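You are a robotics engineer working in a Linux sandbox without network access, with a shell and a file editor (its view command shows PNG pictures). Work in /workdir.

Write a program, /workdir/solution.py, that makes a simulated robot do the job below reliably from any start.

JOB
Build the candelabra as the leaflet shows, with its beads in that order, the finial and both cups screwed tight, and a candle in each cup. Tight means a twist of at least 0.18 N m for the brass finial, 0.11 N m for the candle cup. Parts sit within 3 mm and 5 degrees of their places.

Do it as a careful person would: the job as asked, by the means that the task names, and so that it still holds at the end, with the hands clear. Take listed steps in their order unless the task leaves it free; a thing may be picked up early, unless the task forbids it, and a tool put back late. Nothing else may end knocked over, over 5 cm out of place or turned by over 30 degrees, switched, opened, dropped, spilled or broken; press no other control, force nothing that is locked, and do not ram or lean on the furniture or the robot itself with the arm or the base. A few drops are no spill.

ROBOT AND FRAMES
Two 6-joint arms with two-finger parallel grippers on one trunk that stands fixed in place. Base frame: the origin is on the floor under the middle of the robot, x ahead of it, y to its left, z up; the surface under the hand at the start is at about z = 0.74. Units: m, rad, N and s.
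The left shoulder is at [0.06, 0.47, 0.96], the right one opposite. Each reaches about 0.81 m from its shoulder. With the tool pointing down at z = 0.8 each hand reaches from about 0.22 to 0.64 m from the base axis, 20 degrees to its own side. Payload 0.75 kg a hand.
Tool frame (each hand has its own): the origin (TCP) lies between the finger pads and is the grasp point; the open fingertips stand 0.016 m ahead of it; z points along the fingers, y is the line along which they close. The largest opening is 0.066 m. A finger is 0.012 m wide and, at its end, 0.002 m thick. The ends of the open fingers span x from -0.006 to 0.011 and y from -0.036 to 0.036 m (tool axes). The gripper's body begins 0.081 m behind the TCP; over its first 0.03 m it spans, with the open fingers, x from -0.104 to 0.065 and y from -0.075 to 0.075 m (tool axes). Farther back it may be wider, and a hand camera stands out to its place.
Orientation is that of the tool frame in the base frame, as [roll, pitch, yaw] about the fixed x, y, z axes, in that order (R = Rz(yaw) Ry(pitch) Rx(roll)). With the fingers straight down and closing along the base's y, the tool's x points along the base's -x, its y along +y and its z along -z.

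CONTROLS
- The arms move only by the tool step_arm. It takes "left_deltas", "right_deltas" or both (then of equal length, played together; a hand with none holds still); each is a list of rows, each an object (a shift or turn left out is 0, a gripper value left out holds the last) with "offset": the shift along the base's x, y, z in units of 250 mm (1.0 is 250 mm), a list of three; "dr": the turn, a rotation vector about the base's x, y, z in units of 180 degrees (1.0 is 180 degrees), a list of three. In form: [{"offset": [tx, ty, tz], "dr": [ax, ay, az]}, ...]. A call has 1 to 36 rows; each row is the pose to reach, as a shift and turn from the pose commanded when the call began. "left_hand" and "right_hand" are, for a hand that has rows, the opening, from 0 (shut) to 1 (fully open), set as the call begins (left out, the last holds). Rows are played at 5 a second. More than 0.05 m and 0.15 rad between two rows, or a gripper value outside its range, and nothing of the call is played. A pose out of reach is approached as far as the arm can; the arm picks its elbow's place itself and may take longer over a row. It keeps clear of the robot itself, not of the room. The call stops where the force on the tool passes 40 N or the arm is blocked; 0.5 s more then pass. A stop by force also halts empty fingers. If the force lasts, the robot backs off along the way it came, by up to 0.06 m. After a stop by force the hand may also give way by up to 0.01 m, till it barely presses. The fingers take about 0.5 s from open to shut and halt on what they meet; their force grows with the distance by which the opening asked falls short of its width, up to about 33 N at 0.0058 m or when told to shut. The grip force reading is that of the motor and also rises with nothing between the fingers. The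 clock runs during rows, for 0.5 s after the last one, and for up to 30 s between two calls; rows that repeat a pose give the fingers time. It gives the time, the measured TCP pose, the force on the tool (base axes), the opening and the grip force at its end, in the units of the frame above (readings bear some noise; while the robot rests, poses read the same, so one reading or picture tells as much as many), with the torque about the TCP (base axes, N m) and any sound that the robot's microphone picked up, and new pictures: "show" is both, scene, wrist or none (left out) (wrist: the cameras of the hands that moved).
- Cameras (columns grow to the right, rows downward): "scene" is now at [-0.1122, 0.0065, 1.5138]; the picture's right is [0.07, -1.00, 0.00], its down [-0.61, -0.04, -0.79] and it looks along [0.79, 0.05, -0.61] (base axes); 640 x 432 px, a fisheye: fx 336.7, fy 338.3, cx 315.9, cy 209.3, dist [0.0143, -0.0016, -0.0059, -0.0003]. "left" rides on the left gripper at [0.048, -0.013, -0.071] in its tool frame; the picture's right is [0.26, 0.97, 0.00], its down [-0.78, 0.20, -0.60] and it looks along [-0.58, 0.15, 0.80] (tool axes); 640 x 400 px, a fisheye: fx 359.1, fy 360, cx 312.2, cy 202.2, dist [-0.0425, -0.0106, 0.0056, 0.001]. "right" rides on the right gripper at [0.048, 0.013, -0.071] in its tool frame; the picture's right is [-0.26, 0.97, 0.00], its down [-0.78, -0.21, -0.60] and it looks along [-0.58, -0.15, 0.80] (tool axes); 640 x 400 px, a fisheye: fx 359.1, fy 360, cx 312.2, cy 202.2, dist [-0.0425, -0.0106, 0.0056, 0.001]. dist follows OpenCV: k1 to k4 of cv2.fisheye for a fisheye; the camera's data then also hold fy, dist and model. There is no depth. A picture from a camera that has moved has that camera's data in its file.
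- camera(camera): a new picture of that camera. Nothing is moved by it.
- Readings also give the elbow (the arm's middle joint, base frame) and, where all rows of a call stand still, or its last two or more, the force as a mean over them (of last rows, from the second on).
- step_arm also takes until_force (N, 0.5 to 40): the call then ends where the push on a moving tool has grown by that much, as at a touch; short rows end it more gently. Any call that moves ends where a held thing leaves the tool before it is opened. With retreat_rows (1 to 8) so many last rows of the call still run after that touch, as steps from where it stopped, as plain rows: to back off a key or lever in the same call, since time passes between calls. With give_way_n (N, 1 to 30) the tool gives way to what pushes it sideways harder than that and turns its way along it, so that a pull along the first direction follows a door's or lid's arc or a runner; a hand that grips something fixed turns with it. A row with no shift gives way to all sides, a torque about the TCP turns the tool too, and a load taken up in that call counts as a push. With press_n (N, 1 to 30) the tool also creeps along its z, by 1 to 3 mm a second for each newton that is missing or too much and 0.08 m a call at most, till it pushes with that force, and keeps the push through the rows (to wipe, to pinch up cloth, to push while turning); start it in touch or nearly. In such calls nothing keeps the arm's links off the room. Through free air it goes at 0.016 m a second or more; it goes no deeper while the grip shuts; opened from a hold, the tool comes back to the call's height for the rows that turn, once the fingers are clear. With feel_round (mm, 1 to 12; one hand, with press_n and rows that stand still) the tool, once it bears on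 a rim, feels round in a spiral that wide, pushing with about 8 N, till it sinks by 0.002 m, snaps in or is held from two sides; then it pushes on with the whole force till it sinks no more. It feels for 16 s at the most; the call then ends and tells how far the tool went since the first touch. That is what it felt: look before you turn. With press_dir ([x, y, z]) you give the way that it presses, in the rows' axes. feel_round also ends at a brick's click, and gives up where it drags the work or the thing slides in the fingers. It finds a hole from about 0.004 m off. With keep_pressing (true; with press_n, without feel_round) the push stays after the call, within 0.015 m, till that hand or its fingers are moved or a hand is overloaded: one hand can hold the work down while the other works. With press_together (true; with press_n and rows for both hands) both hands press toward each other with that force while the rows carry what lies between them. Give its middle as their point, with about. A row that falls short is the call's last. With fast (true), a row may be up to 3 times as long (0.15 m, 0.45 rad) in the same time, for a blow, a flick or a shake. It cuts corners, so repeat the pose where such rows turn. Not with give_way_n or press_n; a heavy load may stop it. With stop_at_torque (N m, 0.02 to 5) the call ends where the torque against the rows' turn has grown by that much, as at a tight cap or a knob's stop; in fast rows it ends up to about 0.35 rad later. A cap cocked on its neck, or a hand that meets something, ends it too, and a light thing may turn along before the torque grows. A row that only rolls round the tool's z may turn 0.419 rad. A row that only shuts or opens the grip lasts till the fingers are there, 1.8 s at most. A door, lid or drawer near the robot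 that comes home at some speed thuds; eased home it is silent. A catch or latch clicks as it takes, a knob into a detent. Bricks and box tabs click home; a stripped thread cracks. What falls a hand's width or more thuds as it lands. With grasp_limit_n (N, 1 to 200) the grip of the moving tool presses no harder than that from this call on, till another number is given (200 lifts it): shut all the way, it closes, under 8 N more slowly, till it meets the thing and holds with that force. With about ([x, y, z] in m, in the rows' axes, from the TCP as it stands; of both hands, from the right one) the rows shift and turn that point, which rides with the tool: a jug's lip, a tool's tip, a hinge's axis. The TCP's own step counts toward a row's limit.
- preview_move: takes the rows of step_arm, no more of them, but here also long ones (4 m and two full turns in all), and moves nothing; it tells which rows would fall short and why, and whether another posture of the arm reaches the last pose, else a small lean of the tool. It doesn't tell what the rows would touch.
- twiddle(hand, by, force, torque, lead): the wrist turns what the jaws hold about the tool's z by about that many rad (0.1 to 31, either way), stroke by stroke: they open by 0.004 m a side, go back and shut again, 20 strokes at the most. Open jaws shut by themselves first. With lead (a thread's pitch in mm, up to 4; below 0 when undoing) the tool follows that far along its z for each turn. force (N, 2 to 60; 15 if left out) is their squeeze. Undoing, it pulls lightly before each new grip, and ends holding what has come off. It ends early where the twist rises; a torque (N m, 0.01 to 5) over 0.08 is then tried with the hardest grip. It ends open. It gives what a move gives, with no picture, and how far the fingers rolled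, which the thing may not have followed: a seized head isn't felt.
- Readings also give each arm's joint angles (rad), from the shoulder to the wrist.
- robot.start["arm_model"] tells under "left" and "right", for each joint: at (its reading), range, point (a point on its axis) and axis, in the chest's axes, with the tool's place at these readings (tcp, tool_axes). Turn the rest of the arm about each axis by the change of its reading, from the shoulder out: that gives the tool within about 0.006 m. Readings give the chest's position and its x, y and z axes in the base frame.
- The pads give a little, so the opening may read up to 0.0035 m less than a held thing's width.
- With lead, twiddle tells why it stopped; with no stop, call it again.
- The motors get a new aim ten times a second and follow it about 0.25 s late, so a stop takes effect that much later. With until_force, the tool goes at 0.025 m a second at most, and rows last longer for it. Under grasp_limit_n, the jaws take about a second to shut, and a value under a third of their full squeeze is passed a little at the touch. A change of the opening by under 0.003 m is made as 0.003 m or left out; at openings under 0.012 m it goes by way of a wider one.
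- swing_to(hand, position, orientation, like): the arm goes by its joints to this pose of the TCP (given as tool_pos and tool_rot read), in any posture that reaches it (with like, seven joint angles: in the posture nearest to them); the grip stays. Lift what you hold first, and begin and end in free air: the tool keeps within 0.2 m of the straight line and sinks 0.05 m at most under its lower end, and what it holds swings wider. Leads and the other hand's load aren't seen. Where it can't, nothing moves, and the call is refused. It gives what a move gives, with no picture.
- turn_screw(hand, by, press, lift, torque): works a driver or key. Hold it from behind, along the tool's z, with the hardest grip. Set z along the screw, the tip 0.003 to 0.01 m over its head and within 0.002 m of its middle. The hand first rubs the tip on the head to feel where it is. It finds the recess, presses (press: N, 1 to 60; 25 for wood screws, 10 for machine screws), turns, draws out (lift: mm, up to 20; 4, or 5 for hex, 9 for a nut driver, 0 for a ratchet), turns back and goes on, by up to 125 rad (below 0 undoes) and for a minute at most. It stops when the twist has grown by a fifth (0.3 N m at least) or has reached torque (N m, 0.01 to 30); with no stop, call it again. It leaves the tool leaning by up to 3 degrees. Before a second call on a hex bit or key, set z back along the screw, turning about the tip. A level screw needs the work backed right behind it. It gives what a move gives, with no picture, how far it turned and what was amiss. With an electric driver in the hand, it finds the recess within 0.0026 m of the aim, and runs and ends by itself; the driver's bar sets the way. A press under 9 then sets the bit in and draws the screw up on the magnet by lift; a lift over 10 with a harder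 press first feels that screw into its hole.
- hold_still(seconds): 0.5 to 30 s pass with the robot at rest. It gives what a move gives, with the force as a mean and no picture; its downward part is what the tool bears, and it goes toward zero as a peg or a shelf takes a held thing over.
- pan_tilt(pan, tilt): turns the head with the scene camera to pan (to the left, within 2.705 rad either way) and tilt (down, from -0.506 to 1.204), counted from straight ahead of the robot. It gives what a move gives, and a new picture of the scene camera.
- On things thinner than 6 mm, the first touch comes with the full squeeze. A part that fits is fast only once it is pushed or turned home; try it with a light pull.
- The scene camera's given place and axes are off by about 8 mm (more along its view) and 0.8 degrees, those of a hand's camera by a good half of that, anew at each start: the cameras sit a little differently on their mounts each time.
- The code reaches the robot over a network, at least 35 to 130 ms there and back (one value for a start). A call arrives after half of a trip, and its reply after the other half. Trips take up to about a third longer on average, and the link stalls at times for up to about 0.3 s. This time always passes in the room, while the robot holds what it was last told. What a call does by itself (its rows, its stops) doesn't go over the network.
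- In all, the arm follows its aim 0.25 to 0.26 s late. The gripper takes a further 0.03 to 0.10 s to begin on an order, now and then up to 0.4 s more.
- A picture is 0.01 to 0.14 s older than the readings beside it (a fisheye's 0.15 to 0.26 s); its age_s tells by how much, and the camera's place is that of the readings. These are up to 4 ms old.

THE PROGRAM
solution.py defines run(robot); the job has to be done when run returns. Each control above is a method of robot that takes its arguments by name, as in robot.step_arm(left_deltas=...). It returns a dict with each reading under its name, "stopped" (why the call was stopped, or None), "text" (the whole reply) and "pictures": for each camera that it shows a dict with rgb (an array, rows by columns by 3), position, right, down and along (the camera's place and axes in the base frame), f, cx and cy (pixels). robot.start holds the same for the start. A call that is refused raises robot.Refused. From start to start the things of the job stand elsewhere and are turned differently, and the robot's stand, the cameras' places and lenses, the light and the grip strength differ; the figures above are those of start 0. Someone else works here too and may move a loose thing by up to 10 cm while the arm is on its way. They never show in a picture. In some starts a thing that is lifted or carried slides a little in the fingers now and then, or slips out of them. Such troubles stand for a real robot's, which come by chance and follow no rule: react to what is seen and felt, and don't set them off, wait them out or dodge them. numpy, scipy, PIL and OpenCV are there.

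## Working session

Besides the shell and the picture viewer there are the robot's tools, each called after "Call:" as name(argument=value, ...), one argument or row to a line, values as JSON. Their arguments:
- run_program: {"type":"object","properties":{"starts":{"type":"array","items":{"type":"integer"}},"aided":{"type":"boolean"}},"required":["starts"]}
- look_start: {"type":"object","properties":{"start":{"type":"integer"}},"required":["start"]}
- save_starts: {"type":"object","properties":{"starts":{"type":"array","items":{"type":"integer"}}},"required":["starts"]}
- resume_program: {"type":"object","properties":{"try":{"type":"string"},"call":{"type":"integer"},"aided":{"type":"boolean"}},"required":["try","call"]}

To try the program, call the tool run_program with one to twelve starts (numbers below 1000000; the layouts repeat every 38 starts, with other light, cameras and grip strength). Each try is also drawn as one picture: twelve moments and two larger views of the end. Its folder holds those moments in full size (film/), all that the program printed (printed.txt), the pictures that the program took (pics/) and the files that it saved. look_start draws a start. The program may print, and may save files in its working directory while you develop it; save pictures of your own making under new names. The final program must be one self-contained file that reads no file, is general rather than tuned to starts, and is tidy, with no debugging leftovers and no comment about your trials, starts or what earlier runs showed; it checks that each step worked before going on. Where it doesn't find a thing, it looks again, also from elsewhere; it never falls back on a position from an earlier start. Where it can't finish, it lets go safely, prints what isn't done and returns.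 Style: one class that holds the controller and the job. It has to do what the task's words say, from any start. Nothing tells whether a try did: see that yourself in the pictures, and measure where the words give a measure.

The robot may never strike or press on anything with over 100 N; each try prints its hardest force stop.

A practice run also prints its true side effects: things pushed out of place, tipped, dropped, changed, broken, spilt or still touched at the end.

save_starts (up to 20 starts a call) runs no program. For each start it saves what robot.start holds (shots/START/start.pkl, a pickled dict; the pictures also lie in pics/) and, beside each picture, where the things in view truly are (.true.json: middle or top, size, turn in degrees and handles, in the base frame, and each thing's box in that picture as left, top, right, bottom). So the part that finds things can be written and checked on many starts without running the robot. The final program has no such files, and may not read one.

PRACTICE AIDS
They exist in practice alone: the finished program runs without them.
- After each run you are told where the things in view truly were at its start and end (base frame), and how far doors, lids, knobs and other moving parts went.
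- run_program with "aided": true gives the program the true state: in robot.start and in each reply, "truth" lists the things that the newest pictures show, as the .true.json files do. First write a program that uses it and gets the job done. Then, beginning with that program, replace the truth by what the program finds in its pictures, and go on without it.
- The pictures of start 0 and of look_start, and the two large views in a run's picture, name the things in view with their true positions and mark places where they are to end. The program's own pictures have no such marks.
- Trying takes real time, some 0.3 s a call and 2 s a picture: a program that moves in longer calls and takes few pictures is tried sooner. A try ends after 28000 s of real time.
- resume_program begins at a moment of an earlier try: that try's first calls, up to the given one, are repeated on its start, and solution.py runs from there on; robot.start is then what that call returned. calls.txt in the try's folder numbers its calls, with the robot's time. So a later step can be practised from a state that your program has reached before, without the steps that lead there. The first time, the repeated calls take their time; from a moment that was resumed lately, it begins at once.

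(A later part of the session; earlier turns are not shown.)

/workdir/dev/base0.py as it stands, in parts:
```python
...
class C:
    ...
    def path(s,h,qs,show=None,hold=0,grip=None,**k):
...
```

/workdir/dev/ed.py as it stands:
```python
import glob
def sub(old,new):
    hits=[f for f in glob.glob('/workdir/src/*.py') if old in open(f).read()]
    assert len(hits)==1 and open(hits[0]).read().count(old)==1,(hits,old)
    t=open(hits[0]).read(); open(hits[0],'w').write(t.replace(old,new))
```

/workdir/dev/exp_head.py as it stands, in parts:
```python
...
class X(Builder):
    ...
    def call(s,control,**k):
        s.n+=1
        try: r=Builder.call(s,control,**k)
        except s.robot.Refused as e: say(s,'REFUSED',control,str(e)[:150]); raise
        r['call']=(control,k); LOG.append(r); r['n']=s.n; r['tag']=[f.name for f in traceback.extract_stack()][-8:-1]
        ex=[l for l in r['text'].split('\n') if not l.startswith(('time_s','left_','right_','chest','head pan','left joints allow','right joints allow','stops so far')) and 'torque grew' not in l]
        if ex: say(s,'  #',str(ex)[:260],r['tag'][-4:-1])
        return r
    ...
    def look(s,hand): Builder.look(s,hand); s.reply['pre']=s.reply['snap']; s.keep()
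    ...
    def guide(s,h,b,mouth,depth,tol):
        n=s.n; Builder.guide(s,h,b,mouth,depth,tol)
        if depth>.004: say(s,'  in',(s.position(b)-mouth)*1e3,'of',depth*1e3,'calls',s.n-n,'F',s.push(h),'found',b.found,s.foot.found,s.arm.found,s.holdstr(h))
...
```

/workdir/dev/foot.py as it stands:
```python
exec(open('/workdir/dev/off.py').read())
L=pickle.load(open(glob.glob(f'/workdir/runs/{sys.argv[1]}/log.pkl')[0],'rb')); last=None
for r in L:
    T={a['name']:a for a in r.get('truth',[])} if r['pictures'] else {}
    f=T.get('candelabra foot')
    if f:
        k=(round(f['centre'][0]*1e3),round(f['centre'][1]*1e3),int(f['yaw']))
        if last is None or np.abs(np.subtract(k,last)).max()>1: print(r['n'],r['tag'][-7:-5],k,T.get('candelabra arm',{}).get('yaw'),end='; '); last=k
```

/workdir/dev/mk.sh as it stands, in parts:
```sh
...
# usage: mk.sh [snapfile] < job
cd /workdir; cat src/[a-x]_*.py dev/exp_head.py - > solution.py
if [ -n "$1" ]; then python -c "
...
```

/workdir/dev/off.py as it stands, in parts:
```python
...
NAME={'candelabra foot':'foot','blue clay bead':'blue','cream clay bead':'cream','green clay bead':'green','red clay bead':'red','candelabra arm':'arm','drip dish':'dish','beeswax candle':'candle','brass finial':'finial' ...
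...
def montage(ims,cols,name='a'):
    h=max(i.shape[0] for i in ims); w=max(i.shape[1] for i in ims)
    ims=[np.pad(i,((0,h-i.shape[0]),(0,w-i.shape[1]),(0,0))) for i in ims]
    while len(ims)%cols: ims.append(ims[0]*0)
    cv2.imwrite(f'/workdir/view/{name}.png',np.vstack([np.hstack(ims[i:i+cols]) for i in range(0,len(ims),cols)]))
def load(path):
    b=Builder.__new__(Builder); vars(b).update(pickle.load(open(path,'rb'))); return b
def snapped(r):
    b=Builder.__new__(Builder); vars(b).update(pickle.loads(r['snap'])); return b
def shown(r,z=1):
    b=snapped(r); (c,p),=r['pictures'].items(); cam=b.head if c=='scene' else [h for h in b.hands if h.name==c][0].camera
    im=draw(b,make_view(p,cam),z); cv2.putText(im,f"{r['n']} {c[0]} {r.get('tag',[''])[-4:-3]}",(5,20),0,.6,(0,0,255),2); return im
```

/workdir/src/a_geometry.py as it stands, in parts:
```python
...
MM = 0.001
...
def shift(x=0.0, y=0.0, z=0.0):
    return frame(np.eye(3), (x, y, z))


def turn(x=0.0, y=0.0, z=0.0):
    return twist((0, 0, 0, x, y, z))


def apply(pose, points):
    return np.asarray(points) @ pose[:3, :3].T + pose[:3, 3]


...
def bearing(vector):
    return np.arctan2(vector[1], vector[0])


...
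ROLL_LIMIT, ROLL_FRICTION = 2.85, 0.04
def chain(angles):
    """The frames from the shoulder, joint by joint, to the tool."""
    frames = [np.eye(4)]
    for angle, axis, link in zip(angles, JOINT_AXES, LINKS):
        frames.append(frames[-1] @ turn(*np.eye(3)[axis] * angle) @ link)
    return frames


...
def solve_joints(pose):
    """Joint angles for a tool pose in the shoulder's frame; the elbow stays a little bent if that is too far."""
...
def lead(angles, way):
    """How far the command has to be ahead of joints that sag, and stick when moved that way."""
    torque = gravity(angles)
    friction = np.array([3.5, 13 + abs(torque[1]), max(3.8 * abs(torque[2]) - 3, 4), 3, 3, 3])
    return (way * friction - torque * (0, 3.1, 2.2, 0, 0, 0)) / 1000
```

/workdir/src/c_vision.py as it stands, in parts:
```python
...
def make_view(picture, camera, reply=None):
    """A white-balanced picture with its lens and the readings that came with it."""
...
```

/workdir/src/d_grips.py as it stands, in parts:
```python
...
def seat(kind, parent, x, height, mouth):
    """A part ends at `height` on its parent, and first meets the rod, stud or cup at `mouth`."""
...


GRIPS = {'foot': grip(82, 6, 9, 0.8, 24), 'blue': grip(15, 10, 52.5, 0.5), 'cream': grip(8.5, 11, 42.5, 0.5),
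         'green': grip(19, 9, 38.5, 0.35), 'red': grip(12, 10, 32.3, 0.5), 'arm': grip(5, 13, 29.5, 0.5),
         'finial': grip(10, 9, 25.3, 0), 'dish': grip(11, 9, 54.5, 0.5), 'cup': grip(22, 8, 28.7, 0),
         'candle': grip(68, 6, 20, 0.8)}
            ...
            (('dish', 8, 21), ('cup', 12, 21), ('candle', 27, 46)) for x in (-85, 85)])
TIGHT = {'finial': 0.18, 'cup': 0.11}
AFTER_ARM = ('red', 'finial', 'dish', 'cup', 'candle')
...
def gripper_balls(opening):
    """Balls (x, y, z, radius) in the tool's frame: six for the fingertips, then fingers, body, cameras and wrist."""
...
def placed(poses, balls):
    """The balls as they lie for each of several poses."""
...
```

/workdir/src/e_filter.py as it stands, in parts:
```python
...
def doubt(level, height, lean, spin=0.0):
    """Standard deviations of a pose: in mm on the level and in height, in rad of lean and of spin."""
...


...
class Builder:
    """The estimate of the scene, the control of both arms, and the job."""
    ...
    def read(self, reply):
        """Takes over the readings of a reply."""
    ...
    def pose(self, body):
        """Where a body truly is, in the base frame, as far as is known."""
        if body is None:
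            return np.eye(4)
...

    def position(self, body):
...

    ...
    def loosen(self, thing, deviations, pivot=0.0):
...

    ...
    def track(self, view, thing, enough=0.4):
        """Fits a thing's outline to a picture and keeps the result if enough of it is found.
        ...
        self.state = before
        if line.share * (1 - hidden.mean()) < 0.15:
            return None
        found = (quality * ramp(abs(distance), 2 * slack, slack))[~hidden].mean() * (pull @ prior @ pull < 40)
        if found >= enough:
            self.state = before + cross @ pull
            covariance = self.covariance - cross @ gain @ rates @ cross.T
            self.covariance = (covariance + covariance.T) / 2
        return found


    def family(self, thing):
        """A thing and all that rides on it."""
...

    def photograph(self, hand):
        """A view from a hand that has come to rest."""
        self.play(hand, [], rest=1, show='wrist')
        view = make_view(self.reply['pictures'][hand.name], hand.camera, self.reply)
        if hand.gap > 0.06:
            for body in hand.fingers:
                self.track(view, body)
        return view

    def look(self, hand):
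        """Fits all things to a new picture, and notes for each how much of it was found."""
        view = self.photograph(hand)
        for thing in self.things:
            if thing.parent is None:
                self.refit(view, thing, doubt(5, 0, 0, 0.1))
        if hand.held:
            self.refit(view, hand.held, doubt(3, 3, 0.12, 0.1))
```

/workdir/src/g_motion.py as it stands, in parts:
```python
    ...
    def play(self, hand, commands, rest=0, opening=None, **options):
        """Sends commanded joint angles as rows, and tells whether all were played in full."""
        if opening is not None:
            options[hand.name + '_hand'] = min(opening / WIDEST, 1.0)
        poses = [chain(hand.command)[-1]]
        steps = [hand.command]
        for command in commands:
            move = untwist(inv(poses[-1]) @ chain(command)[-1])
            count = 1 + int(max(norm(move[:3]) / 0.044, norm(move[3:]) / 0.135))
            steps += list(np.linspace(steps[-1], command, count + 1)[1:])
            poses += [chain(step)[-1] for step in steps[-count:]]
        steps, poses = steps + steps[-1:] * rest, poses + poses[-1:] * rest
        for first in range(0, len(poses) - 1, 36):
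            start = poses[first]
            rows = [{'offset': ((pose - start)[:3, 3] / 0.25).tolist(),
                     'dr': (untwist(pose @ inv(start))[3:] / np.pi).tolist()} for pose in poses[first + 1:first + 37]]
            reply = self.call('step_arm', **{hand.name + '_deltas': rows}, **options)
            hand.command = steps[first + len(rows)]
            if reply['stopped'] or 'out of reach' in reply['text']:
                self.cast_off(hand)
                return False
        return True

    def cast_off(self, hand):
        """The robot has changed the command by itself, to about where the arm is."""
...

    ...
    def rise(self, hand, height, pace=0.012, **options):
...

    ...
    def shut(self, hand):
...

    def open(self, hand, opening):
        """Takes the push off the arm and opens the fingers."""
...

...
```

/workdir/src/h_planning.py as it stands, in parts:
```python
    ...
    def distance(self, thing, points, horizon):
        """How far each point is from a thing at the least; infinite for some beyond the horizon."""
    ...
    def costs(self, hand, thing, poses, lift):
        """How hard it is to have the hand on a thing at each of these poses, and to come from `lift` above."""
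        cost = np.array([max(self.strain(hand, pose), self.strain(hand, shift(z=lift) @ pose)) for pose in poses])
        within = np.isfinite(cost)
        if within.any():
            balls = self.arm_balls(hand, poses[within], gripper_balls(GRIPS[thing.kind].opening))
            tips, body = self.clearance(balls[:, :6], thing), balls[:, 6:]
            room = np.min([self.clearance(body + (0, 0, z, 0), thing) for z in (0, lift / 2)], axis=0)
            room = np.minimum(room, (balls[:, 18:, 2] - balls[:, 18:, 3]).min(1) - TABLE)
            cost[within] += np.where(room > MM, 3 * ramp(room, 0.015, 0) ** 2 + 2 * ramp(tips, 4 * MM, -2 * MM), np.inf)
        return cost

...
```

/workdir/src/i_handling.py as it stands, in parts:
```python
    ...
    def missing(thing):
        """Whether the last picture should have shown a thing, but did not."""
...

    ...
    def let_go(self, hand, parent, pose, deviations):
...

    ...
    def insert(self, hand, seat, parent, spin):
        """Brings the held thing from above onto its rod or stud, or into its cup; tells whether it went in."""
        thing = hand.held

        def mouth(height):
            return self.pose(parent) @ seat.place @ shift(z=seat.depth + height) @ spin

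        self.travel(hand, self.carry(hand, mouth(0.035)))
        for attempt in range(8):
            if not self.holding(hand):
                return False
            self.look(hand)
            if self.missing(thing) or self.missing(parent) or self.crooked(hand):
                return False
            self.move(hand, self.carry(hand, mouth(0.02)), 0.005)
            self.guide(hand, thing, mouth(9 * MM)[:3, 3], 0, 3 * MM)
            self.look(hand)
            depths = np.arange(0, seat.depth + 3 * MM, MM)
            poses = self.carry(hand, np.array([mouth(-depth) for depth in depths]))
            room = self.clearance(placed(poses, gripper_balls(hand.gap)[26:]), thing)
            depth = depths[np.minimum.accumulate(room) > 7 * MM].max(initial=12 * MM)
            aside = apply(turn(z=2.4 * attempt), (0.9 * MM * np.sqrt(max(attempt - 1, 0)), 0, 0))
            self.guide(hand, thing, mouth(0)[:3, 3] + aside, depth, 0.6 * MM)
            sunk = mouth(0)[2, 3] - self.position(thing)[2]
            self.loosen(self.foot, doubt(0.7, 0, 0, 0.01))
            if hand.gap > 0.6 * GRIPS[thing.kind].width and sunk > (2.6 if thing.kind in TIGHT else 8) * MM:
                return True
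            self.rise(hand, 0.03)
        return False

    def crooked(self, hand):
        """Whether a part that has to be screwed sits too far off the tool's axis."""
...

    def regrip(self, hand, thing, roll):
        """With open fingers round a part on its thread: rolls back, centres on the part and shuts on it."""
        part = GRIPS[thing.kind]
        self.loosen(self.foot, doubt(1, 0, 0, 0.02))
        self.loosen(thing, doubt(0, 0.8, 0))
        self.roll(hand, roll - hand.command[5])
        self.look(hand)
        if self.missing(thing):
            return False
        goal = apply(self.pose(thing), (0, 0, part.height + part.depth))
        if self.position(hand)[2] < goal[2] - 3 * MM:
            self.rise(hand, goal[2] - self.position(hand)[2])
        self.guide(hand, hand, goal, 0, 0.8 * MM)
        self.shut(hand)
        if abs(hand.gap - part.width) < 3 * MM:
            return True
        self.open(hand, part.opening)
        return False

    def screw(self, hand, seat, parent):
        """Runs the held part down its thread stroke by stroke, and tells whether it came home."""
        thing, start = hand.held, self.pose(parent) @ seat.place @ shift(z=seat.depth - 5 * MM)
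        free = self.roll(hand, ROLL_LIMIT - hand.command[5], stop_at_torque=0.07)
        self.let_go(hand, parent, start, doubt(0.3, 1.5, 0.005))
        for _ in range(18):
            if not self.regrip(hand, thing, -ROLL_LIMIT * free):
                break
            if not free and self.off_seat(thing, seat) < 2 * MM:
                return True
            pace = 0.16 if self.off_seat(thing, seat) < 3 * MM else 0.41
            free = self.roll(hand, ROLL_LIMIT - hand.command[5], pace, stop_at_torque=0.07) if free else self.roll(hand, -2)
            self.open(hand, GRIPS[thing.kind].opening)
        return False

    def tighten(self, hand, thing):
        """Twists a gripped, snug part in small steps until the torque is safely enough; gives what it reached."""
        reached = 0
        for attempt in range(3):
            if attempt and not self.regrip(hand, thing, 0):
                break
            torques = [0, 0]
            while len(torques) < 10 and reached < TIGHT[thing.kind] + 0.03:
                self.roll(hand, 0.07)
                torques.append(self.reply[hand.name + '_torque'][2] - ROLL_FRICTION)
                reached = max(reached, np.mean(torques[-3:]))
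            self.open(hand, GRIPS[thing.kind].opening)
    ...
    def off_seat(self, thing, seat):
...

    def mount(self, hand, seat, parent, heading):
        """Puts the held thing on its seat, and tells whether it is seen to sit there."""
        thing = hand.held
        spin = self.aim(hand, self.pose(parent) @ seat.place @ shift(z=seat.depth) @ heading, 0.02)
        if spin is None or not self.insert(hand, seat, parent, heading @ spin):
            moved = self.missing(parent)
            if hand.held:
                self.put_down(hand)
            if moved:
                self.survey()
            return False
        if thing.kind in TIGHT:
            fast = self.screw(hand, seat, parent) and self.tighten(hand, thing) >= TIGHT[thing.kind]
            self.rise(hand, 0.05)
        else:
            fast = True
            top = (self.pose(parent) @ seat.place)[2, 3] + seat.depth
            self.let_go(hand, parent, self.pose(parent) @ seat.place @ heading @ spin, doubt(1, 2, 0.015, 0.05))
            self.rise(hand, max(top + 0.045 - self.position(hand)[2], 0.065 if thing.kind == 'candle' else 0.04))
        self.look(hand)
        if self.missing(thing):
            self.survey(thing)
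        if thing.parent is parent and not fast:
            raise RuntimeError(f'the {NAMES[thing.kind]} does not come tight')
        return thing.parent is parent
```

```bash
cd /workdir; cat > dev/odd.sh <<'E'
#!/bin/bash
for d in /workdir/runs/$1_start*; do echo "-- ${d##*_} $(tail -1 $d/steps.txt | cut -c6-) $(grep ' tight' $d/steps.txt | grep -v Runtime | awk '{printf "%s ",$3; g=$NF} END{print "grip",g}')"; grep -E 'FAIL|PUTBACK|REFUSED|#|SURVEY|Error' $d/steps.txt | grep -v -E 'SURVEY None [0-9]+s missing \[\] \[\]|raise ' | cut -c1-${3:-200} | head -${2:-8}; done
E
chmod +x dev/odd.sh; dev/odd.sh 026
```

```text
-- start0 END real=1648 cpu=58 0.22 0.17 0.16 grip 33.3
-- start12 END real=1731 cpu=74 0.2 0.15 0.16 grip 33.2
-- start14 END real=1717 cpu=117 0.24 0.16 0.16 grip 33.2
 695   # ['stopped in row 6 (left hand): the held thing left the tool; the commanded pose is now the measured one'] ['rise', 'move', 'follow']
 696 PICKFAIL cup left 0.35 [531.7  76.9 740. ] calls 21 gap 0.0 found 0.99 False roll -0.19
 725 SURVEY None 67s missing [] [('cup', [533.0, 78.0, 740.0], 0)]
-- start15 END real=1728 cpu=49 0.22 0.16 0.16 grip 28.7
-- start21 END real=896 cpu=35 0.02 grip 33.2
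RuntimeError: the finial does not come tight
-- start27 END real=1883 cpu=97 0.23 0.23 0.21 grip 32.9
  62 SURVEY green 52s missing [] [('green', [501.0, 222.0, 740.0], 0)]
  62 PICKFAIL green left 0.0 [434.4 194.  740. ] calls 31 gap 66.1 found 0.0 False roll -0.03
-- start31 END real=1435 cpu=100 0.24 grip 33.0
 550 SURVEY dish 46s missing [] []
 550 PICKFAIL dish left -0.25 [461.4  91.9 740. ] calls 38 gap 65.9 found 0.92 False roll -0.0
 587 SURVEY dish 42s missing [] []
 587 PICKFAIL dish left 0.35 [461.  92. 740.] calls 37 gap 65.9 found 0.98 False roll 0.01
 623 SURVEY dish 39s missing [] []
 623 PICKFAIL dish left -0.25 [461.3  91.8 740. ] calls 36 gap 65.9 found 0.94 False roll 0.01
 660 SURVEY dish 41s missing [] []
 660 PICKFAIL dish left -0.25 [461.3  91.7 740. ] calls 37 gap 65.5 found 0.9 False roll 0.01
-- start34 END real=1823 cpu=76 0.19 0.18 0.19 grip 21.0
-- start7 END real=1696 cpu=64 0.22 0.15 0.17 grip 32.8
-- start9 END real=1801 cpu=74 0.21 0.22 0.17 grip 30.7
1021 PUTBACK cup [ 550.8 -209.6  740. ]
1021 MOUNTFAIL cup found 0.71 False T(550,-208,779 y136 t0) T(437,-235,740 y-37 t0)
```

```bash
cd /workdir; export OMP_NUM_THREADS=1; cat > dev/calls.py <<'E'
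# usage: calls.py run a b [thing name]
exec(open('/workdir/dev/off.py').read())
L=pickle.load(open(f'/workdir/runs/{sys.argv[1]}/log.pkl','rb'))
for r in L:
    if not int(sys.argv[2])<=r['n']<=int(sys.argv[3]): continue
    c,k=r['call']; h=k.get('hand') or ('left' if 'left_deltas' in k else 'right')
    T=[(np.round(np.array(a['centre'])*1e3).astype(int).tolist(),a['yaw'],a['tilt']) for a in r.get('truth',[]) if NAME.get(a['name']) in sys.argv[4:]] if r['pictures'] else ''
    print(r['n'],'/'.join([t for t in dict.fromkeys(r['tag']) if t not in('play','follow','nudge')][-2:]),np.array(r[h+'_tool_pos'])*1e3,f"{r[h+'_joint angles'][-1]:.2f}",np.round(r[h+'_wrist_force']).astype(int),r[h+'_torque'][2],f"g{r[h+'_finger_gap']*1e3:.1f}/{r[h+'_finger_force']:.0f}",'STOP' if r['stopped'] else '',T)
E
grep -A4 'pick finial' runs/026_start21/steps.txt | tail -5 | cut -c1-250; grep -B4 -A1 'MOUNTFAIL' runs/026_start9/steps.txt | cut -c1-200; python dev/calls.py 026_start31 514 523 dish; python dev/calls.py 026_start14 690 696 cup
```

```text
 459 pick finial right 0.0 [370.6  -0.5 740. ] calls 16 gap 25.2 found 0.69 [-0.1 -0.   8. ] [1.7 0.5] roll 0.13
 489   in [ 0.1  0.2 -5. ] of 15.0 calls 15 F 8.1 found 0.68 0.8 0.93 [-1.1 -0.3 10.3] [-2.4 -0.5]
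 495   regrip  152.5/3/0.5 152.6/5/0.5 152.6/3/0.4 150.5/8/0.5 150.5/4/0.4 147.6/10/0.5 145.4/5/0.9 T(291,-75,884 y-94 t0)T(291,-75,740 y-134 t0) 144.9/3/0.9 T(291,-75,884 y-125 t0)T(291,-75,740 y-135 t0) 144.7/3/0.8 T(291,-75,884 y-157 t0)T(291,-75,
 584   tight 0.02 1 1 3 3 7 5 6 6 5 3 5 1 2 4 9 -1 6 -1 4 6 4 4 5 6 grip 33.2
 586 Traceback (most recent call last):
 978 pick cup right 0.2 [ 551.8 -120.6  740. ] calls 18 gap 28.9 found 0.76 [-1.3 -0.1  6.7] [-11.   -0.1] roll -0.1
 992 put cup [ 550.  -209.6  740. ]
1006 pick cup right 0.0 [ 550.  -209.6  740. ] calls 14 gap 28.9 found 0.71 [-0.4  0.   7.8] [0.5 0.1] roll 0.05
1021 PUTBACK cup [ 550.8 -209.6  740. ]
1021 MOUNTFAIL cup found 0.71 False T(550,-208,779 y136 t0) T(437,-235,740 y-37 t0)
1039 pick cup right 0.0 [ 550.8 -209.6  740. ] calls 18 gap 28.9 found 0.66 [1.1 0.  7.6] [ 0.4 -0.2] roll 0.05
514 grasp/travel [462.9  85.8 827.5] -1.54 [ 2 -2  3] 0.01 g65.5/0  
515 look/photograph [462.9  85.4 827.1] -1.54 [ 2 -2  4] 0.07 g65.5/0  [([693, -174, 746], 151.0, 0), ([463, 91, 746], -64.0, 0)]
516 grasp/move [464.2  82.  791.6] -1.52 [ 3 -7  6] 0.2 g64.8/0  
517 look/photograph [463.4  82.1 788.9] -1.52 [ 0 -4  6] 0.18 g64.8/0  [([693, -174, 746], 151.0, 0), ([463, 91, 746], -64.0, 0)]
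518 grasp/guide [463.7  81.7 788. ] -1.52 [  4 -10  19] 0.43 g65.2/0  
519 grasp/shut [463.9  81.7 788. ] -1.52 [ 2 -9 18] 0.46 g0.0/24  
520 grasp/open [463.8  81.3 788.5] -1.52 [0 0 4] 0.08 g0.0/24  
521 grasp/open [464.2  80.1 789.9] -1.52 [-4  5 -1] -0.07 g65.9/0  
522 grasp/move [464.2  84.9 882.1] -1.58 [ 0 -1 -3] -0.03 g65.9/0  
523 park/travel [ 298.1  560.4 1049.6] -0.00 [4 1 2] 0.0 g65.9/0  
690 grasp/guide [523.2  98.1 766.2] 0.18 [ 2 -2  2] 0.02 g44.6/0  
691 grasp/guide [523.2  98.  765.9] 0.18 [ 1 -1  2] -0.01 g44.6/0  
692 grasp/guide [522.8  98.4 763.8] 0.18 [0 0 3] -0.01 g44.6/0  
693 grasp/guide [522.8  98.4 763.4] 0.18 [0 1 2] -0.02 g44.6/0  
694 grasp/shut [522.6  98.3 763.3] 0.19 [-1  1  6] 0.0 g28.6/33  
695 rise/move [524.2  97.9 808.4] 0.19 [ 3 -2 -1] -0.02 g0.0/25 STOP 
696 rise/move [523.3  98.1 854.2] 0.19 [ 0  0 -3] 0.01 g0.0/25  
```

```bash
cd /workdir; export OMP_NUM_THREADS=1; python - <<'E'
exec(open('/workdir/dev/off.py').read())
ims=[]
for run,ns in (('026_start31',(515,517)),('026_start9',range(1006,1011)),('026_start21',range(459,475))):
    L=pickle.load(open(f'runs/{run}/log.pkl','rb'))
    for r in L:
        if r['n'] in ns and 'snap' in r:
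            b=snapped(r); h=[h for h in b.hands if h.name in r['pictures']][0]
            print(run,r['n'],[(t.kind,round(float(t.found),2)) for t in b.things if t.found is not None],h.held and (inv(b.pose(h))@b.pose(h.held))[:3,2:].T*[[57.3],[1000]])
            if r['n'] not in(1006,): ims.append(shown(r,.8))
montage(ims[:8],3)
E
```

```text
026_start31 515 [('foot', 0.94), ('dish', 1.0), ('block', 0.96), ('arm', 0.0), ('candle', 0.91), ('cup', 0.5), ('cup', 0.95)] None
026_start31 517 [('dish', 0.92), ('block', 0.97), ('candle', 0.81), ('cup', 0.56), ('cup', 0.83)] None
026_start9 1006 [('block', 0.92), ('candle', 0.8), ('candle', 0.94), ('cup', 0.71)] [[  0.5   0.1 -57.3]
 [ -0.6  -0.   29.8]]
026_start9 1008 [('foot', 0.73), ('blue', 0.67), ('green', 0.86), ('red', 0.6), ('dish', 1.0), ('dish', 0.46), ('block', 0.97), ('arm', 0.89), ('candle', 0.99), ('candle', 1.0), ('cup', 0.32), ('finial', 0.92), ('cream', 0.88)] [[  0.5   0.1 -57.3]
 [ -0.6  -0.   29.8]]
026_start9 1010 [('block', 0.89), ('candle', 0.87), ('candle', 0.92), ('cup', 0.71)] [[  0.5   0.1 -57.3]
 [ -0.7  -0.   29.8]]
026_start21 459 [('dish', 0.97), ('cup', 1.0), ('finial', 0.69), ('rest', 0.5)] [[  1.7   0.5 -57.3]
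 [ -0.4  -0.1  18. ]]
026_start21 461 [('foot', 0.9), ('blue', 0.96), ('green', 1.0), ('red', 0.92), ('dish', 1.0), ('block', 0.99), ('arm', 0.89), ('candle', 0.97), ('cup', 1.0), ('finial', 0.73), ('cream', 0.98), ('rest', 0.77)] [[ -1.9  -0.4 -57.3]
 [ -0.7  -0.2  20.1]]
026_start21 474 [('foot', 0.8), ('blue', 0.95), ('green', 0.96), ('red', 0.58), ('dish', 1.0), ('block', 0.98), ('arm', 0.93), ('candle', 0.98), ('cup', 1.0), ('finial', 0.68), ('cream', 1.0), ('rest', 0.74)] [[ -2.4  -0.5 -57.2]
 [ -0.7  -0.2  20.3]]
```

View /workdir/view/a.png

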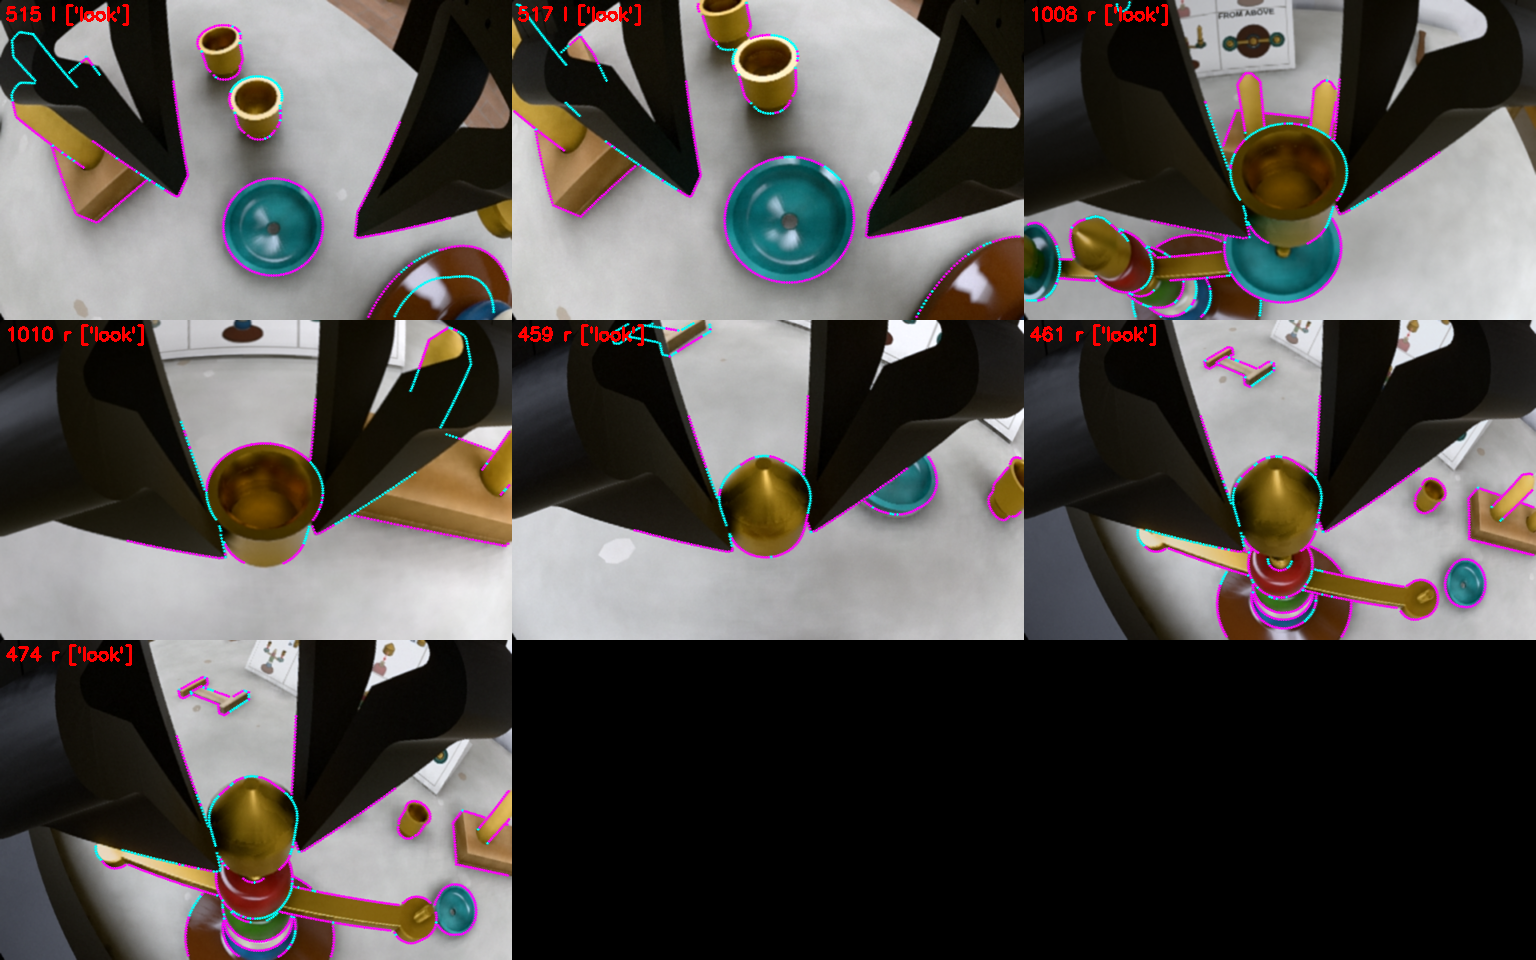

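```bash
cd /workdir; export OMP_NUM_THREADS=1; python dev/calls.py 026_start21 536 556 finial | grep -v guide; for s in 0 14 31 27; do python dev/foot.py 026_start$s | sed "s/\['[a-z_]*', //g" | cut -c1-600; echo; done; python - <<'E'
exec(open('/workdir/dev/off.py').read())
L=pickle.load(open('runs/026_start31/log.pkl','rb'))
for r in L:
    if 'snap' in r: last=r
    if r['n']>510 and 'shut' in r['tag']:
        b=snapped(last); b.read(r); h=b.hands[0]; B=gripper_balls(.066); P=placed(b.pose(h)[None],B)[0]
        o=[]
        for t in b.things:
            d=b.distance(t,P[:,:3],P[:,3]+.03)-P[:,3]
            if d.min()<.02 and t.kind!='dish':
                pts=apply(inv(b.pose(h))@b.pose(t),np.vstack([p.points for p in t.pieces])); q=pts[norm(pts-B[d.argmin(),:3],axis=1).argmin()]
                o.append((t.kind,round(d.min()*1e3,1),(q*1e3).round().tolist()))
        R=b.pose(h)[:3,:3]
        print(r['n'],b.position(h)*1e3,o,'F',R.T@r['left_wrist_force'],'M',R.T@r['left_torque'],round(bearing(b.pose(b.arm)[:3,0])*57.3))
E
```

```text
540 regrip/shut [289.2 -71.7 904.3] -2.85 [2 2 2] -0.01 g25.2/33  
541 screw/roll [287.9 -73.5 903.2] 1.09 [-1  0  0] -0.04 g25.5/33 STOP 
542 screw/open [287.9 -73.5 903.1] 1.09 [-1  0  0] -0.07 g25.5/32  
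543 screw/open [288.5 -73.8 902.5] 1.09 [ 0  0 -1] -0.01 g41.4/0  
544 regrip/roll [288.6 -73.3 902.4] 0.01 [1 3 0] -0.02 g41.4/0  
545 look/photograph [288.6 -73.3 902.2] -0.00 [2 3 1] -0.03 g41.4/0  [([291, -75, 900], -94.0, 0)]
548 regrip/shut [288.5 -72.5 903.1] -0.00 [-2 -6  0] -0.02 g24.9/32  
549 tighten/roll [288.5 -72.5 903. ] 0.06 [ 0 -3 -1] 0.01 g24.9/33  
550 tighten/roll [288.4 -72.4 902.9] 0.13 [-2 -3 -1] 0.01 g24.9/33  
551 tighten/roll [288.4 -72.4 902.9] 0.20 [-3 -3  0] 0.03 g24.9/33  
552 tighten/roll [288.3 -72.4 902.9] 0.27 [-2 -3  0] 0.03 g24.9/33  
553 tighten/roll [288.3 -72.5 903. ] 0.34 [-3 -4  0] 0.07 g24.9/33  
554 tighten/roll [288.8 -72.1 902.9] 0.41 [-2 -2  0] 0.05 g24.9/33  
555 tighten/roll [288.6 -72.3 903. ] 0.48 [-3 -5  1] 0.06 g24.9/33  
556 tighten/roll [289.  -72.1 902.9] 0.55 [-1  0  0] 0.06 g24.9/34  
0 [] (581, -116, 168) 101.0; 178 'slide'] (398, -53, 150) 101.0; 586 'regrip'] (397, -51, 150) -39.0; 652 'mount'] (397, -52, 139) -51.0; 820 'regrip'] (395, -50, 139) -51.0; 843 'regrip'] (393, -48, 139) -50.0; 928 'regrip'] (393, -50, 139) -49.0; 

0 [] (343, 159, -64) -77.0; 399 'regrip'] (342, 160, -79) -145.0; 415 'regrip'] (342, 162, -84) -151.0; 432 'regrip'] (343, 165, -90) -156.0; 

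0 [] (450, 144, -5) 78.0; 83 'slide'] (427, 224, -16) 78.0; 417 'regrip'] (426, 224, -26) 106.0; 423 'regrip'] (425, 224, -31) 101.0; 434 'regrip'] (424, 224, -33) 99.0; 449 'regrip'] (421, 225, -40) 91.0; 

0 [] (525, -61, 76) 1.0; 211 'slide'] (426, 218, 149) 1.0; 632 'regrip'] (425, 220, 148) -81.0; 650 'regrip'] (427, 220, 147) -83.0; 914 'regrip'] (427, 222, 146) -85.0; 1072 'mount'] (425, 222, 147) -84.0; 

519 [458.2  85.  785.7] [('arm', np.float64(9.7), [53.0, -39.0, -64.0])] F [  0.5   9.  -18.3] M [ 1.8 -0.   0. ] -65
556 [462.4  89.9 786.5] [('arm', np.float64(18.4), [-45.0, 51.0, -54.0])] F [ -3.6   2.3 -14.1] M [-0.9  0.2  0.2] -64
592 [461.1  86.3 796.2] [('arm', np.float64(11.4), [49.0, -40.0, -54.0])] F [  3.9   1.5 -16.2] M [ 1.2 -0.1  0.2] -65
629 [459.7  85.  785.4] [('arm', np.float64(10.5), [53.0, -39.0, -64.0])] F [  2.4   8.3 -18. ] M [ 1.7 -0.   0.1] -65
666 [459.7  86.1 785.6] [('arm', np.float64(9.7), [53.0, -39.0, -64.0])] F [  1.2  10.5 -17.6] M [1.7 0.  0. ] -65
703 [459.7  86.4 785.3] [('arm', np.float64(9.4), [53.0, -38.0, -64.0])] F [  2.8   8.8 -18.1] M [ 1.8 -0.   0.1] -65
740 [462.5  89.2 786. ] [('arm', np.float64(16.9), [-43.0, 50.0, -55.0])] F [ -3.6  -1.4 -15. ] M [-1.2  0.1  0.2] -65
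777 [463.6  90.2 785.8] [('arm', np.float64(17.4), [-44.0, 51.0, -55.0])] F [ -3.6  -1.3 -13.6] M [-1.1  0.1  0.3] -64
814 [459.4  87.1 784.8] [('arm', np.float64(9.6), [54.0, -38.0, -64.0])] F [  2.9   8.5 -17.8] M [ 1.7 -0.1  0.1] -65
```

```bash
cd /workdir; cat > dev/stats.py <<'E'
import sys,glob,re,collections,numpy as np
np.set_printoptions(precision=2,suppress=True,linewidth=200)
D=collections.defaultdict(list)
for f in [f for a in sys.argv[1:] for f in glob.glob(f'/workdir/runs/{a}_start*/steps.txt')]:
    ins=0
    for l in open(f):
        w=l.split()
        if len(w)<3: continue
        num=lambda s:np.array(s.split(),float)
        fo=lambda k=1:float(w[w.index('found')+k].replace('None','9'))
        if w[1]=='pick': k=w[2]; D[k,'pick'].append(fo()); ins=0; h0=np.r_[tuple(num(x) for x in re.findall(r'\[([^\]]*)\]',l)[1:3])]
        if w[1]=='in':
            D[k,'in'].append(fo()); ins+=1; h1=np.r_[tuple(num(x) for x in re.findall(r'\[([^\]]*)\]',l)[1:3])]; D[k,'-slip'].append(-abs(h1-h0)[:3].max()); D[k,'-pivot'].append(-abs(h1-h0)[3:].max())
            D[k,'parent'].append(fo(3 if k in('dish','cup','candle') else 2))
        if w[1]=='mounted': D[k,'mounted'].append(fo()); D[k,'-tries'].append(-ins); D[k,'-off'].append(-np.linalg.norm(num(re.findall(r'\[([^\]]*)\]',l)[0])))
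        if w[1]=='regrip': D[k,'regrip']+=[float(x) for x in re.findall(r'/\d+/([\d.]+)',l)]
for k in dict.fromkeys(k for k,_ in D): print(k,' '.join(f"{c}{abs(np.sort(v)[:3])}" for (kk,c),v in D.items() if kk==k))
E
python dev/stats.py 025 026; grep -h ' tight' runs/026_start{12,34,0,7}/steps.txt | cut -c7-
```

```text
blue pick[0.55 0.56 0.7 ] in[0.5  0.72 0.77] -slip[0.5 0.4 0.3] -pivot[0.6 0.5 0.5] parent[0.58 0.61 0.69] mounted[0.75 0.76 0.81] -tries[1 1 1] -off[1.41 1.1  1.05]
cream pick[0.53 0.79 0.8 ] in[0.82 0.84 0.85] -slip[1.5 1.4 0.5] -pivot[4.  2.7 1.3] parent[0.8  0.81 0.81] mounted[0.72 0.76 0.86] -tries[1 1 1] -off[1.24 0.98 0.77]
green pick[0.53 0.53 0.57] in[0.59 0.62 0.64] -slip[0.7 0.6 0.5] -pivot[0.8 0.7 0.6] parent[0.87 0.92 0.92] mounted[0.86 0.88 0.89] -tries[1 1 1] -off[1.44 1.29 1.14]
cup pick[0.58 0.59 0.63] in[0.54 0.55 0.59] -slip[3.8 0.3 0.2] -pivot[0.5 0.3 0.2] parent[0.88 0.88 0.89] regrip[0.5 0.5 0.5] mounted[0.62 0.64 0.66] -tries[1 1 1] -off[1.2  1.02 0.88]
arm pick[0.88 0.89 0.9 ] in[0.7  0.85 0.86] -slip[3.6 0.7 0.6] -pivot[1.8 1.  0.9] parent[0.81 0.81 0.85] mounted[0.45 0.5  0.93] -tries[1 1 1] -off[0.88 0.82 0.81]
red pick[0.5  0.62 0.67] in[0.58 0.65 0.66] -slip[0.8 0.6 0.4] -pivot[2.1 0.8 0.7] parent[0.71 0.99 1.  ] mounted[0.67 0.7  0.76] -tries[1 1 1] -off[1.24 1.16 1.14]
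finial pick[0.65 0.69 0.7 ] in[0.54 0.63 0.68] -slip[2.3 0.3 0.2] -pivot[4.1 0.8 0.7] parent[0.8  0.86 0.93] regrip[0.4 0.4 0.5] mounted[0.68 0.71 0.73] -tries[1 1 1] -off[0.94 0.88 0.73]
dish pick[0.56 0.59 0.69] in[0.56 0.56 0.69] -slip[1.3 0.9 0.5] -pivot[6.3 4.7 2.6] parent[0.56 0.84 0.84] mounted[0.91 0.95 0.97] -tries[5 4 2] -off[1.53 1.44 1.42]
candle pick[0.7  0.73 0.76] in[0.64 0.67 0.7 ] -slip[0.4 0.3 0.3] -pivot[0.4 0.3 0.3] parent[0.79 0.82 0.86] mounted[0.72 0.77 0.81] -tries[1 1 1] -off[1.3  1.19 0.93]
 tight 0.2 16 16 18 25 26 19 11 11 19 12 13 20 29 23 17 16 21 15 10 17 22 28 5 13 grip 33.0
 tight 0.15 22 32 grip 33.3
 tight 0.16 26 30 grip 33.2
 tight 0.19 13 18 14 23 21 12 17 12 17 11 14 22 23 16 14 14 17 15 8 12 25 27 18 14 grip 21.1
 tight 0.18 15 21 31 grip 21.4
 tight 0.19 21 21 27 grip 21.0
 tight 0.22 3 13 14 23 28 28 grip 32.9
 tight 0.17 25 34 grip 32.6
 tight 0.16 23 32 grip 33.3
 tight 0.22 13 19 17 25 23 30 grip 32.8
 tight 0.15 20 32 grip 33.5
 tight 0.17 26 32 grip 32.8
```

```bash
cd /workdir; export OMP_NUM_THREADS=1; grep -B2 -A1 -h ' tight 0.2 \| tight 0.19 13' runs/026_start{12,34}/steps.txt | cut -c1-330; for f in runs/026*/steps.txt; do awk -v f=$f '/ pick /{p=$0;n=0;b=""} / in \[/{n++; b=b"\n"$0} /mounted/{if(n>2) print f"\n"p b"\n"$0}' $f | cut -c1-150; done; ls runs/026_start14/ | grep snap | tr '\n' ' '; grep '== ' runs/026_start14/steps.txt | cut -c1-16 | tr '\n' ' '
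```

```text
 446   in [ 0.1  0.1 -4.7] of 15.0 calls 12 F 7.7 found 0.71 1.0 0.75 [0.4 0.2 7.9] [ 1.4 -1.2]
 452   regrip  152.8/3/1.0 151.8/5/0.9 150.7/5/0.9 149.2/4/0.9 148.0/6/0.9 146.5/6/0.9 145.1/6/0.9 144.5/14/0.7 T(343,113,884 y-82 t0)T(343,113,740 y-76 t0) 144.4/5/0.9 T(343,114,884 y-100 t0)T(343,114,740 y-77 t0) 144.4/5/0.9 T(343,113,884 y-103 t0)T(343,113,740 y-77 t0)
 559   tight 0.2 16 16 18 25 26 19 11 11 19 12 13 20 29 23 17 16 21 15 10 17 22 28 5 13 grip 33.0
 561 mounted finial found 0.93 [-0.2  0.   0.4] T(342,113,884 y-106 t0) T(342,113,740 y-79 t0)
--
 452   in [ 0.2 -0.4 -3.3] of 15.0 calls 8 F 11.9 found 0.69 0.98 0.95 [-0.9 -0.1  7.1] [ 1.  -1.1]
 469   regrip  153.1/14/0.9 152.4/5/0.8 151.2/8/0.8 149.9/13/0.8 148.3/6/0.7 147.0/12/0.7 145.8/5/0.6 144.5/4/0.8 T(387,181,884 y20 t0)T(387,181,740 y99 t0) 144.4/15/0.8 T(387,181,884 y3 t0)T(387,181,740 y99 t0) 144.4/4/0.9 T(387,181,884 y-1 t0)T(387,181,740 y99 t0)
 592   tight 0.19 13 18 14 23 21 12 17 12 17 11 14 22 23 16 14 14 17 15 8 12 25 27 18 14 grip 21.1
 594 mounted finial found 0.89 [-0.1  0.3  0.2] T(387,181,884 y-3 t0) T(387,181,740 y99 t0)
runs/026_start15/steps.txt
 562 pick dish right 0.0 [ 457.2 -100.   740. ] calls 22 gap 54.6 found 1.0 [ 3.9  0.  10. ] [-0.5 -0. ] roll -0.1
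 575   in [-0.5 -0.1 -0. ] of 15.0 calls 5 F 9.9 found 0.99 None None [ 3.9  0.  10. ] [-0.6 -0.1]
 603   in [0.2 0.7 0.5] of 15.0 calls 14 F 6.8 found 1.0 None None [ 3.9  0.  10.1] [-0.6 -0.2]
 625   in [ 0.6  0.4 -0.6] of 15.0 calls 12 F 7.4 found 0.98 None None [ 3.9  0.  10.1] [-0.6 -0.2]
 644   in [0.6 0.9 0.1] of 15.0 calls 11 F 8.5 found 0.99 None None [ 3.9  0.  10.1] [-0.6 -0.2]
 693   in [ -0.1   0.5 -13. ] of 15.0 calls 33 F 7.3 found 0.99 None None [ 3.9  0.  10.1] [-0.6 -0.2]
 697 mounted dish found 1.0 [0.7 1.1 0.6] T(311,-52,860 y31 t0) 
runs/026_start7/steps.txt
 564 pick dish right 0.0 [ 328.9 -194.   740. ] calls 20 gap 54.5 found 0.95 [4.3 0.  9.7] [0.4 0.1] roll 0.01
 582   in [ 1.2  0.8 -1. ] of 15.0 calls 12 F 6.2 found 0.95 0.98 None [4.3 0.  9.8] [0.5 0.2]
 596   in [-0.3 -0.8 -0.2] of 15.0 calls 4 F 6.3 found 0.95 0.99 None [4.2 0.1 9.7] [3.  0.5]
 611   in [-0.4  0.2  0.5] of 15.0 calls 6 F 8.3 found 0.98 0.99 None [4.2 0.1 9.7] [3.  0.5]
 636   in [  0.   -0.2 -13.1] of 15.0 calls 16 F 7.0 found 0.97 0.97 None [4.2 0.1 9.7] [3.  0.5]
 640 mounted dish found 0.99 [-0.1  0.9  0.6] T(297,-61,860 y-99 t0) 
snap_145.pkl snap_197.pkl snap_289.pkl snap_31.pkl snap_339.pkl snap_453.pkl snap_503.pkl snap_592.pkl snap_675.pkl snap_84.pkl snap_865.pkl snap_913.pkl   31 == set up   31 == blue t=5   84 == cream t=  145 == green t=  197 == arm t=23  289 == red t=32  339 == finial t  453 == dish t=5  503 == dish t=5  592 == cup t=69  675 == cup t=82  865 == candle t  913 == candle t 
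```

```bash
cd /workdir; export OMP_NUM_THREADS=1 OPENBLAS_NUM_THREADS=1; cat >> dev/ed.py <<'E'
def method(name,new):
    import re
    for f in glob.glob('/workdir/src/*.py'):
        t=open(f).read(); m=re.search(r'^    def %s\(.*?(?=^\n    (def|@|#)|\Z)'%name,t,re.S|re.M)
        if m: open(f,'w').write(t[:m.start()]+new.lstrip('\n')+t[m.end():]); return
    assert 0,name
E
python - <<'E'
import sys; sys.path.insert(0,'dev'); from ed import *
method('roll','''
    def roll(self, hand, angle, pace=0.41, sink=0.0, **options):
        """Turns the tool about its own axis while it sinks, and tells whether it got all the way."""
        start = chain(hand.command)[-1]
        rows = [{'offset': [0, 0, -sink * share ** 0.5 / 0.25], 'dr': (start[:3, 2] * angle * share / np.pi).tolist()}
                for share in np.linspace(0, 1, 2 + int(abs(angle) / pace))[1:].tolist()]
        hand.command = solve_joints(shift(z=-sink) @ start @ turn(z=angle))
        return self.send(hand, rows, **options)
''')
sub('''            reply = self.call('step_arm', **{hand.name + '_deltas': rows}, **options)
            hand.command = steps[first + len(rows)]
            if reply['stopped'] or 'out of reach' in reply['text']:
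                self.cast_off(hand)
                return False
''','''            hand.command = steps[first + len(rows)]
            if not self.send(hand, rows, **options):
                return False
''')
method('cast_off','''
    def send(self, hand, rows, **options):
        """Tells whether rows were played in full; if not, the robot has set the command to about where it is."""
        reply = self.call('step_arm', **{hand.name + '_deltas': rows}, **options)
        if reply['stopped'] or 'out of reach' in reply['text']:
            hand.command, hand.way, hand.anchored = hand.angles + lead(hand.angles, 0), np.zeros(6), False
            return False
        return True
''')
method('regrip','''
    def regrip(self, hand, thing, roll):
        """With open fingers round a part on its thread: rolls back, centres on the part and shuts on it."""
        part = GRIPS[thing.kind]
        self.loosen(self.foot, doubt(1, 0, 0, 0.04))
        self.loosen(thing, doubt(0, 0.8, 0))
        self.roll(hand, roll - hand.command[5])
        self.look(hand)
        goal = apply(self.pose(thing), (0, 0, part.height + part.depth))
        if self.position(hand)[2] < goal[2] - 3 * MM:
            self.rise(hand, goal[2] - self.position(hand)[2])
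        self.guide(hand, hand, goal, 0, 0.8 * MM)
        self.shut(hand)
        return abs(hand.gap - part.width) < 3 * MM
''')
method('screw','''
    def screw(self, hand, seat, parent):
        """Runs the held part down its thread stroke by stroke, and tells whether it ends seated and tight.

        The hand sinks by more than the thread does, which keeps the foot from being lifted and spun.
        """
        thing, start = hand.held, self.pose(parent) @ seat.place @ shift(z=seat.depth - 5 * MM)
        free, torques = self.roll(hand, ROLL_LIMIT - hand.command[5], stop_at_torque=0.07), []
        self.let_go(hand, parent, start, doubt(0.3, 1.5, 0.005))
        for _ in range(22):
            if not self.regrip(hand, thing, -ROLL_LIMIT * free):
                free = True
            elif free:
                pace = 0.16 if self.off_seat(thing, seat) < 3 * MM else 0.41
                free = self.roll(hand, ROLL_LIMIT - hand.command[5], pace, 2.5 * MM, stop_at_torque=0.07)
            elif (torque := self.tighten(hand, TIGHT[thing.kind])) < 0.09:
                free = True
            elif self.off_seat(thing, seat) < 2.5 * MM:
                torques.append(torque)
            else:
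                free = self.roll(hand, -2.5)
            self.open(hand, GRIPS[thing.kind].opening)
            if len(torques) == 3 or max(torques, default=0) >= TIGHT[thing.kind] + SPARE_TORQUE:
                break
        return max(torques, default=0) >= TIGHT[thing.kind]
''')
method('tighten','''
    def tighten(self, hand, needed):
        """Twists a gripped, snug part in small steps until the torque is safely enough; gives what it reached."""
        reached = last = 0
        for _ in range(9):
            self.roll(hand, 0.36 * needed, sink=0.3 * MM)
            torque = self.reply[hand.name + '_torque'][2] - ROLL_FRICTION
            reached, last = max(reached, (last + torque) / 2), torque
            if reached >= needed + SPARE_TORQUE:
                break
        return reached
''')
sub("TIGHT = {'finial': 0.18, 'cup': 0.11}","TIGHT, SPARE_TORQUE = {'finial': 0.18, 'cup': 0.11}, 0.07")
sub('''            fast = self.screw(hand, seat, parent) and self.tighten(hand, thing) >= TIGHT[thing.kind]
            self.rise(hand, 0.05)
        else:
            fast = True
''','''            tight = self.screw(hand, seat, parent)
            self.rise(hand, 0.05)
            if tight:
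                return True
        else:
''')
sub("if thing.parent is parent and not fast:","if thing.parent is parent and thing.kind in TIGHT:")
sub("if self.missing(thing) or self.missing(parent) or self.crooked(hand):","if (attempt > 1 and self.missing(thing)) or self.missing(parent) or self.crooked(hand):")
sub('''    def photograph(self''','''    def find_heading(self, view):
        """The candelabra's arm may have turned far about the rod: tries all headings if its own fits badly."""
        arm, base, fits = self.arm, self.arm.base, []
        now = self.track(view, arm, enough=np.inf)
        if now is None or now > 0.6:
            return
        for angle in np.linspace(-np.pi / 2, np.pi / 2, 60):
            arm.base = base @ turn(z=angle)
            fits.append(((self.track(view, arm, enough=np.inf) or 0) - 0.1 * abs(angle), angle))
        share, angle = max(fits)
        turned_far = share > max(now + 0.15, 0.5)
        arm.base = base @ turn(z=angle * turned_far)
        self.loosen(arm, doubt(0, 0, 0, 0.05 * turned_far))

    def photograph(self''')
sub('''        view = self.photograph(hand)
        for thing in self.things:''','''        view = self.photograph(hand)
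        if self.arm.parent is self.foot:
            self.find_heading(view)
        for thing in self.things:''')
sub("        return found\n\n\n","        return found\n\n")
sub("for z in (0, lift / 2)], axis=0)","for z in (0, lift / 2, lift)], axis=0)")
t=open('dev/exp_head.py').read()
open('dev/exp_head.py','w').write(t)
E
python - <<'E'
exec(open('/workdir/dev/off.py').read())
for run in('026_start31','026_start14'):
  L=pickle.load(open(f'runs/{run}/log.pkl','rb'))
  for r in L:
    if 'pre' in r and r['n']<520:
        b=Builder.__new__(Builder); vars(b).update(pickle.loads(r['pre']))
        if b.arm.parent is not b.foot: continue
        (c,p),=r['pictures'].items(); h=[h for h in b.hands if h.name==c][0]; v=make_view(p,h.camera)
        y=lambda:round(bearing(b.pose(b.arm)[:3,0])*57.3)%180
        y0=y(); f=b.track(v,b.arm,9); t=time.time(); b.find_heading(v)
        if f is not None and f<.6: print(r['n'],round(f,2),y0,y(),[a['yaw']%180 for a in r['truth'] if a['name']=='candelabra arm'],round(b.track(v,b.arm,9),2),f'{time.time()-t:.1f}s')
E
```

```text
417 0.14 117 106 [106.0] 0.71 2.0s
423 0.07 117 103 [101.0] 0.7 2.0s
434 0.1 117 103 [99.0] 0.66 2.0s
441 0.07 116 109 [98.0] 0.13 2.2s
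449 0.03 116 90 [91.0] 0.59 2.2s
462 0.01 116 93 [91.0] 0.56 2.1s
472 0.0 115 102 [90.0] 0.67 2.2s
482 0.03 116 96 [89.0] 0.86 1.8s
515 0.0 115 115 [89.0] 0.0 0.2s
289 0.5 50 50 [51.0] 0.5 1.9s
399 0.06 50 39 [35.0] 0.91 2.0s
453 0.58 23 21 [22.0] 0.76 0.9s
```

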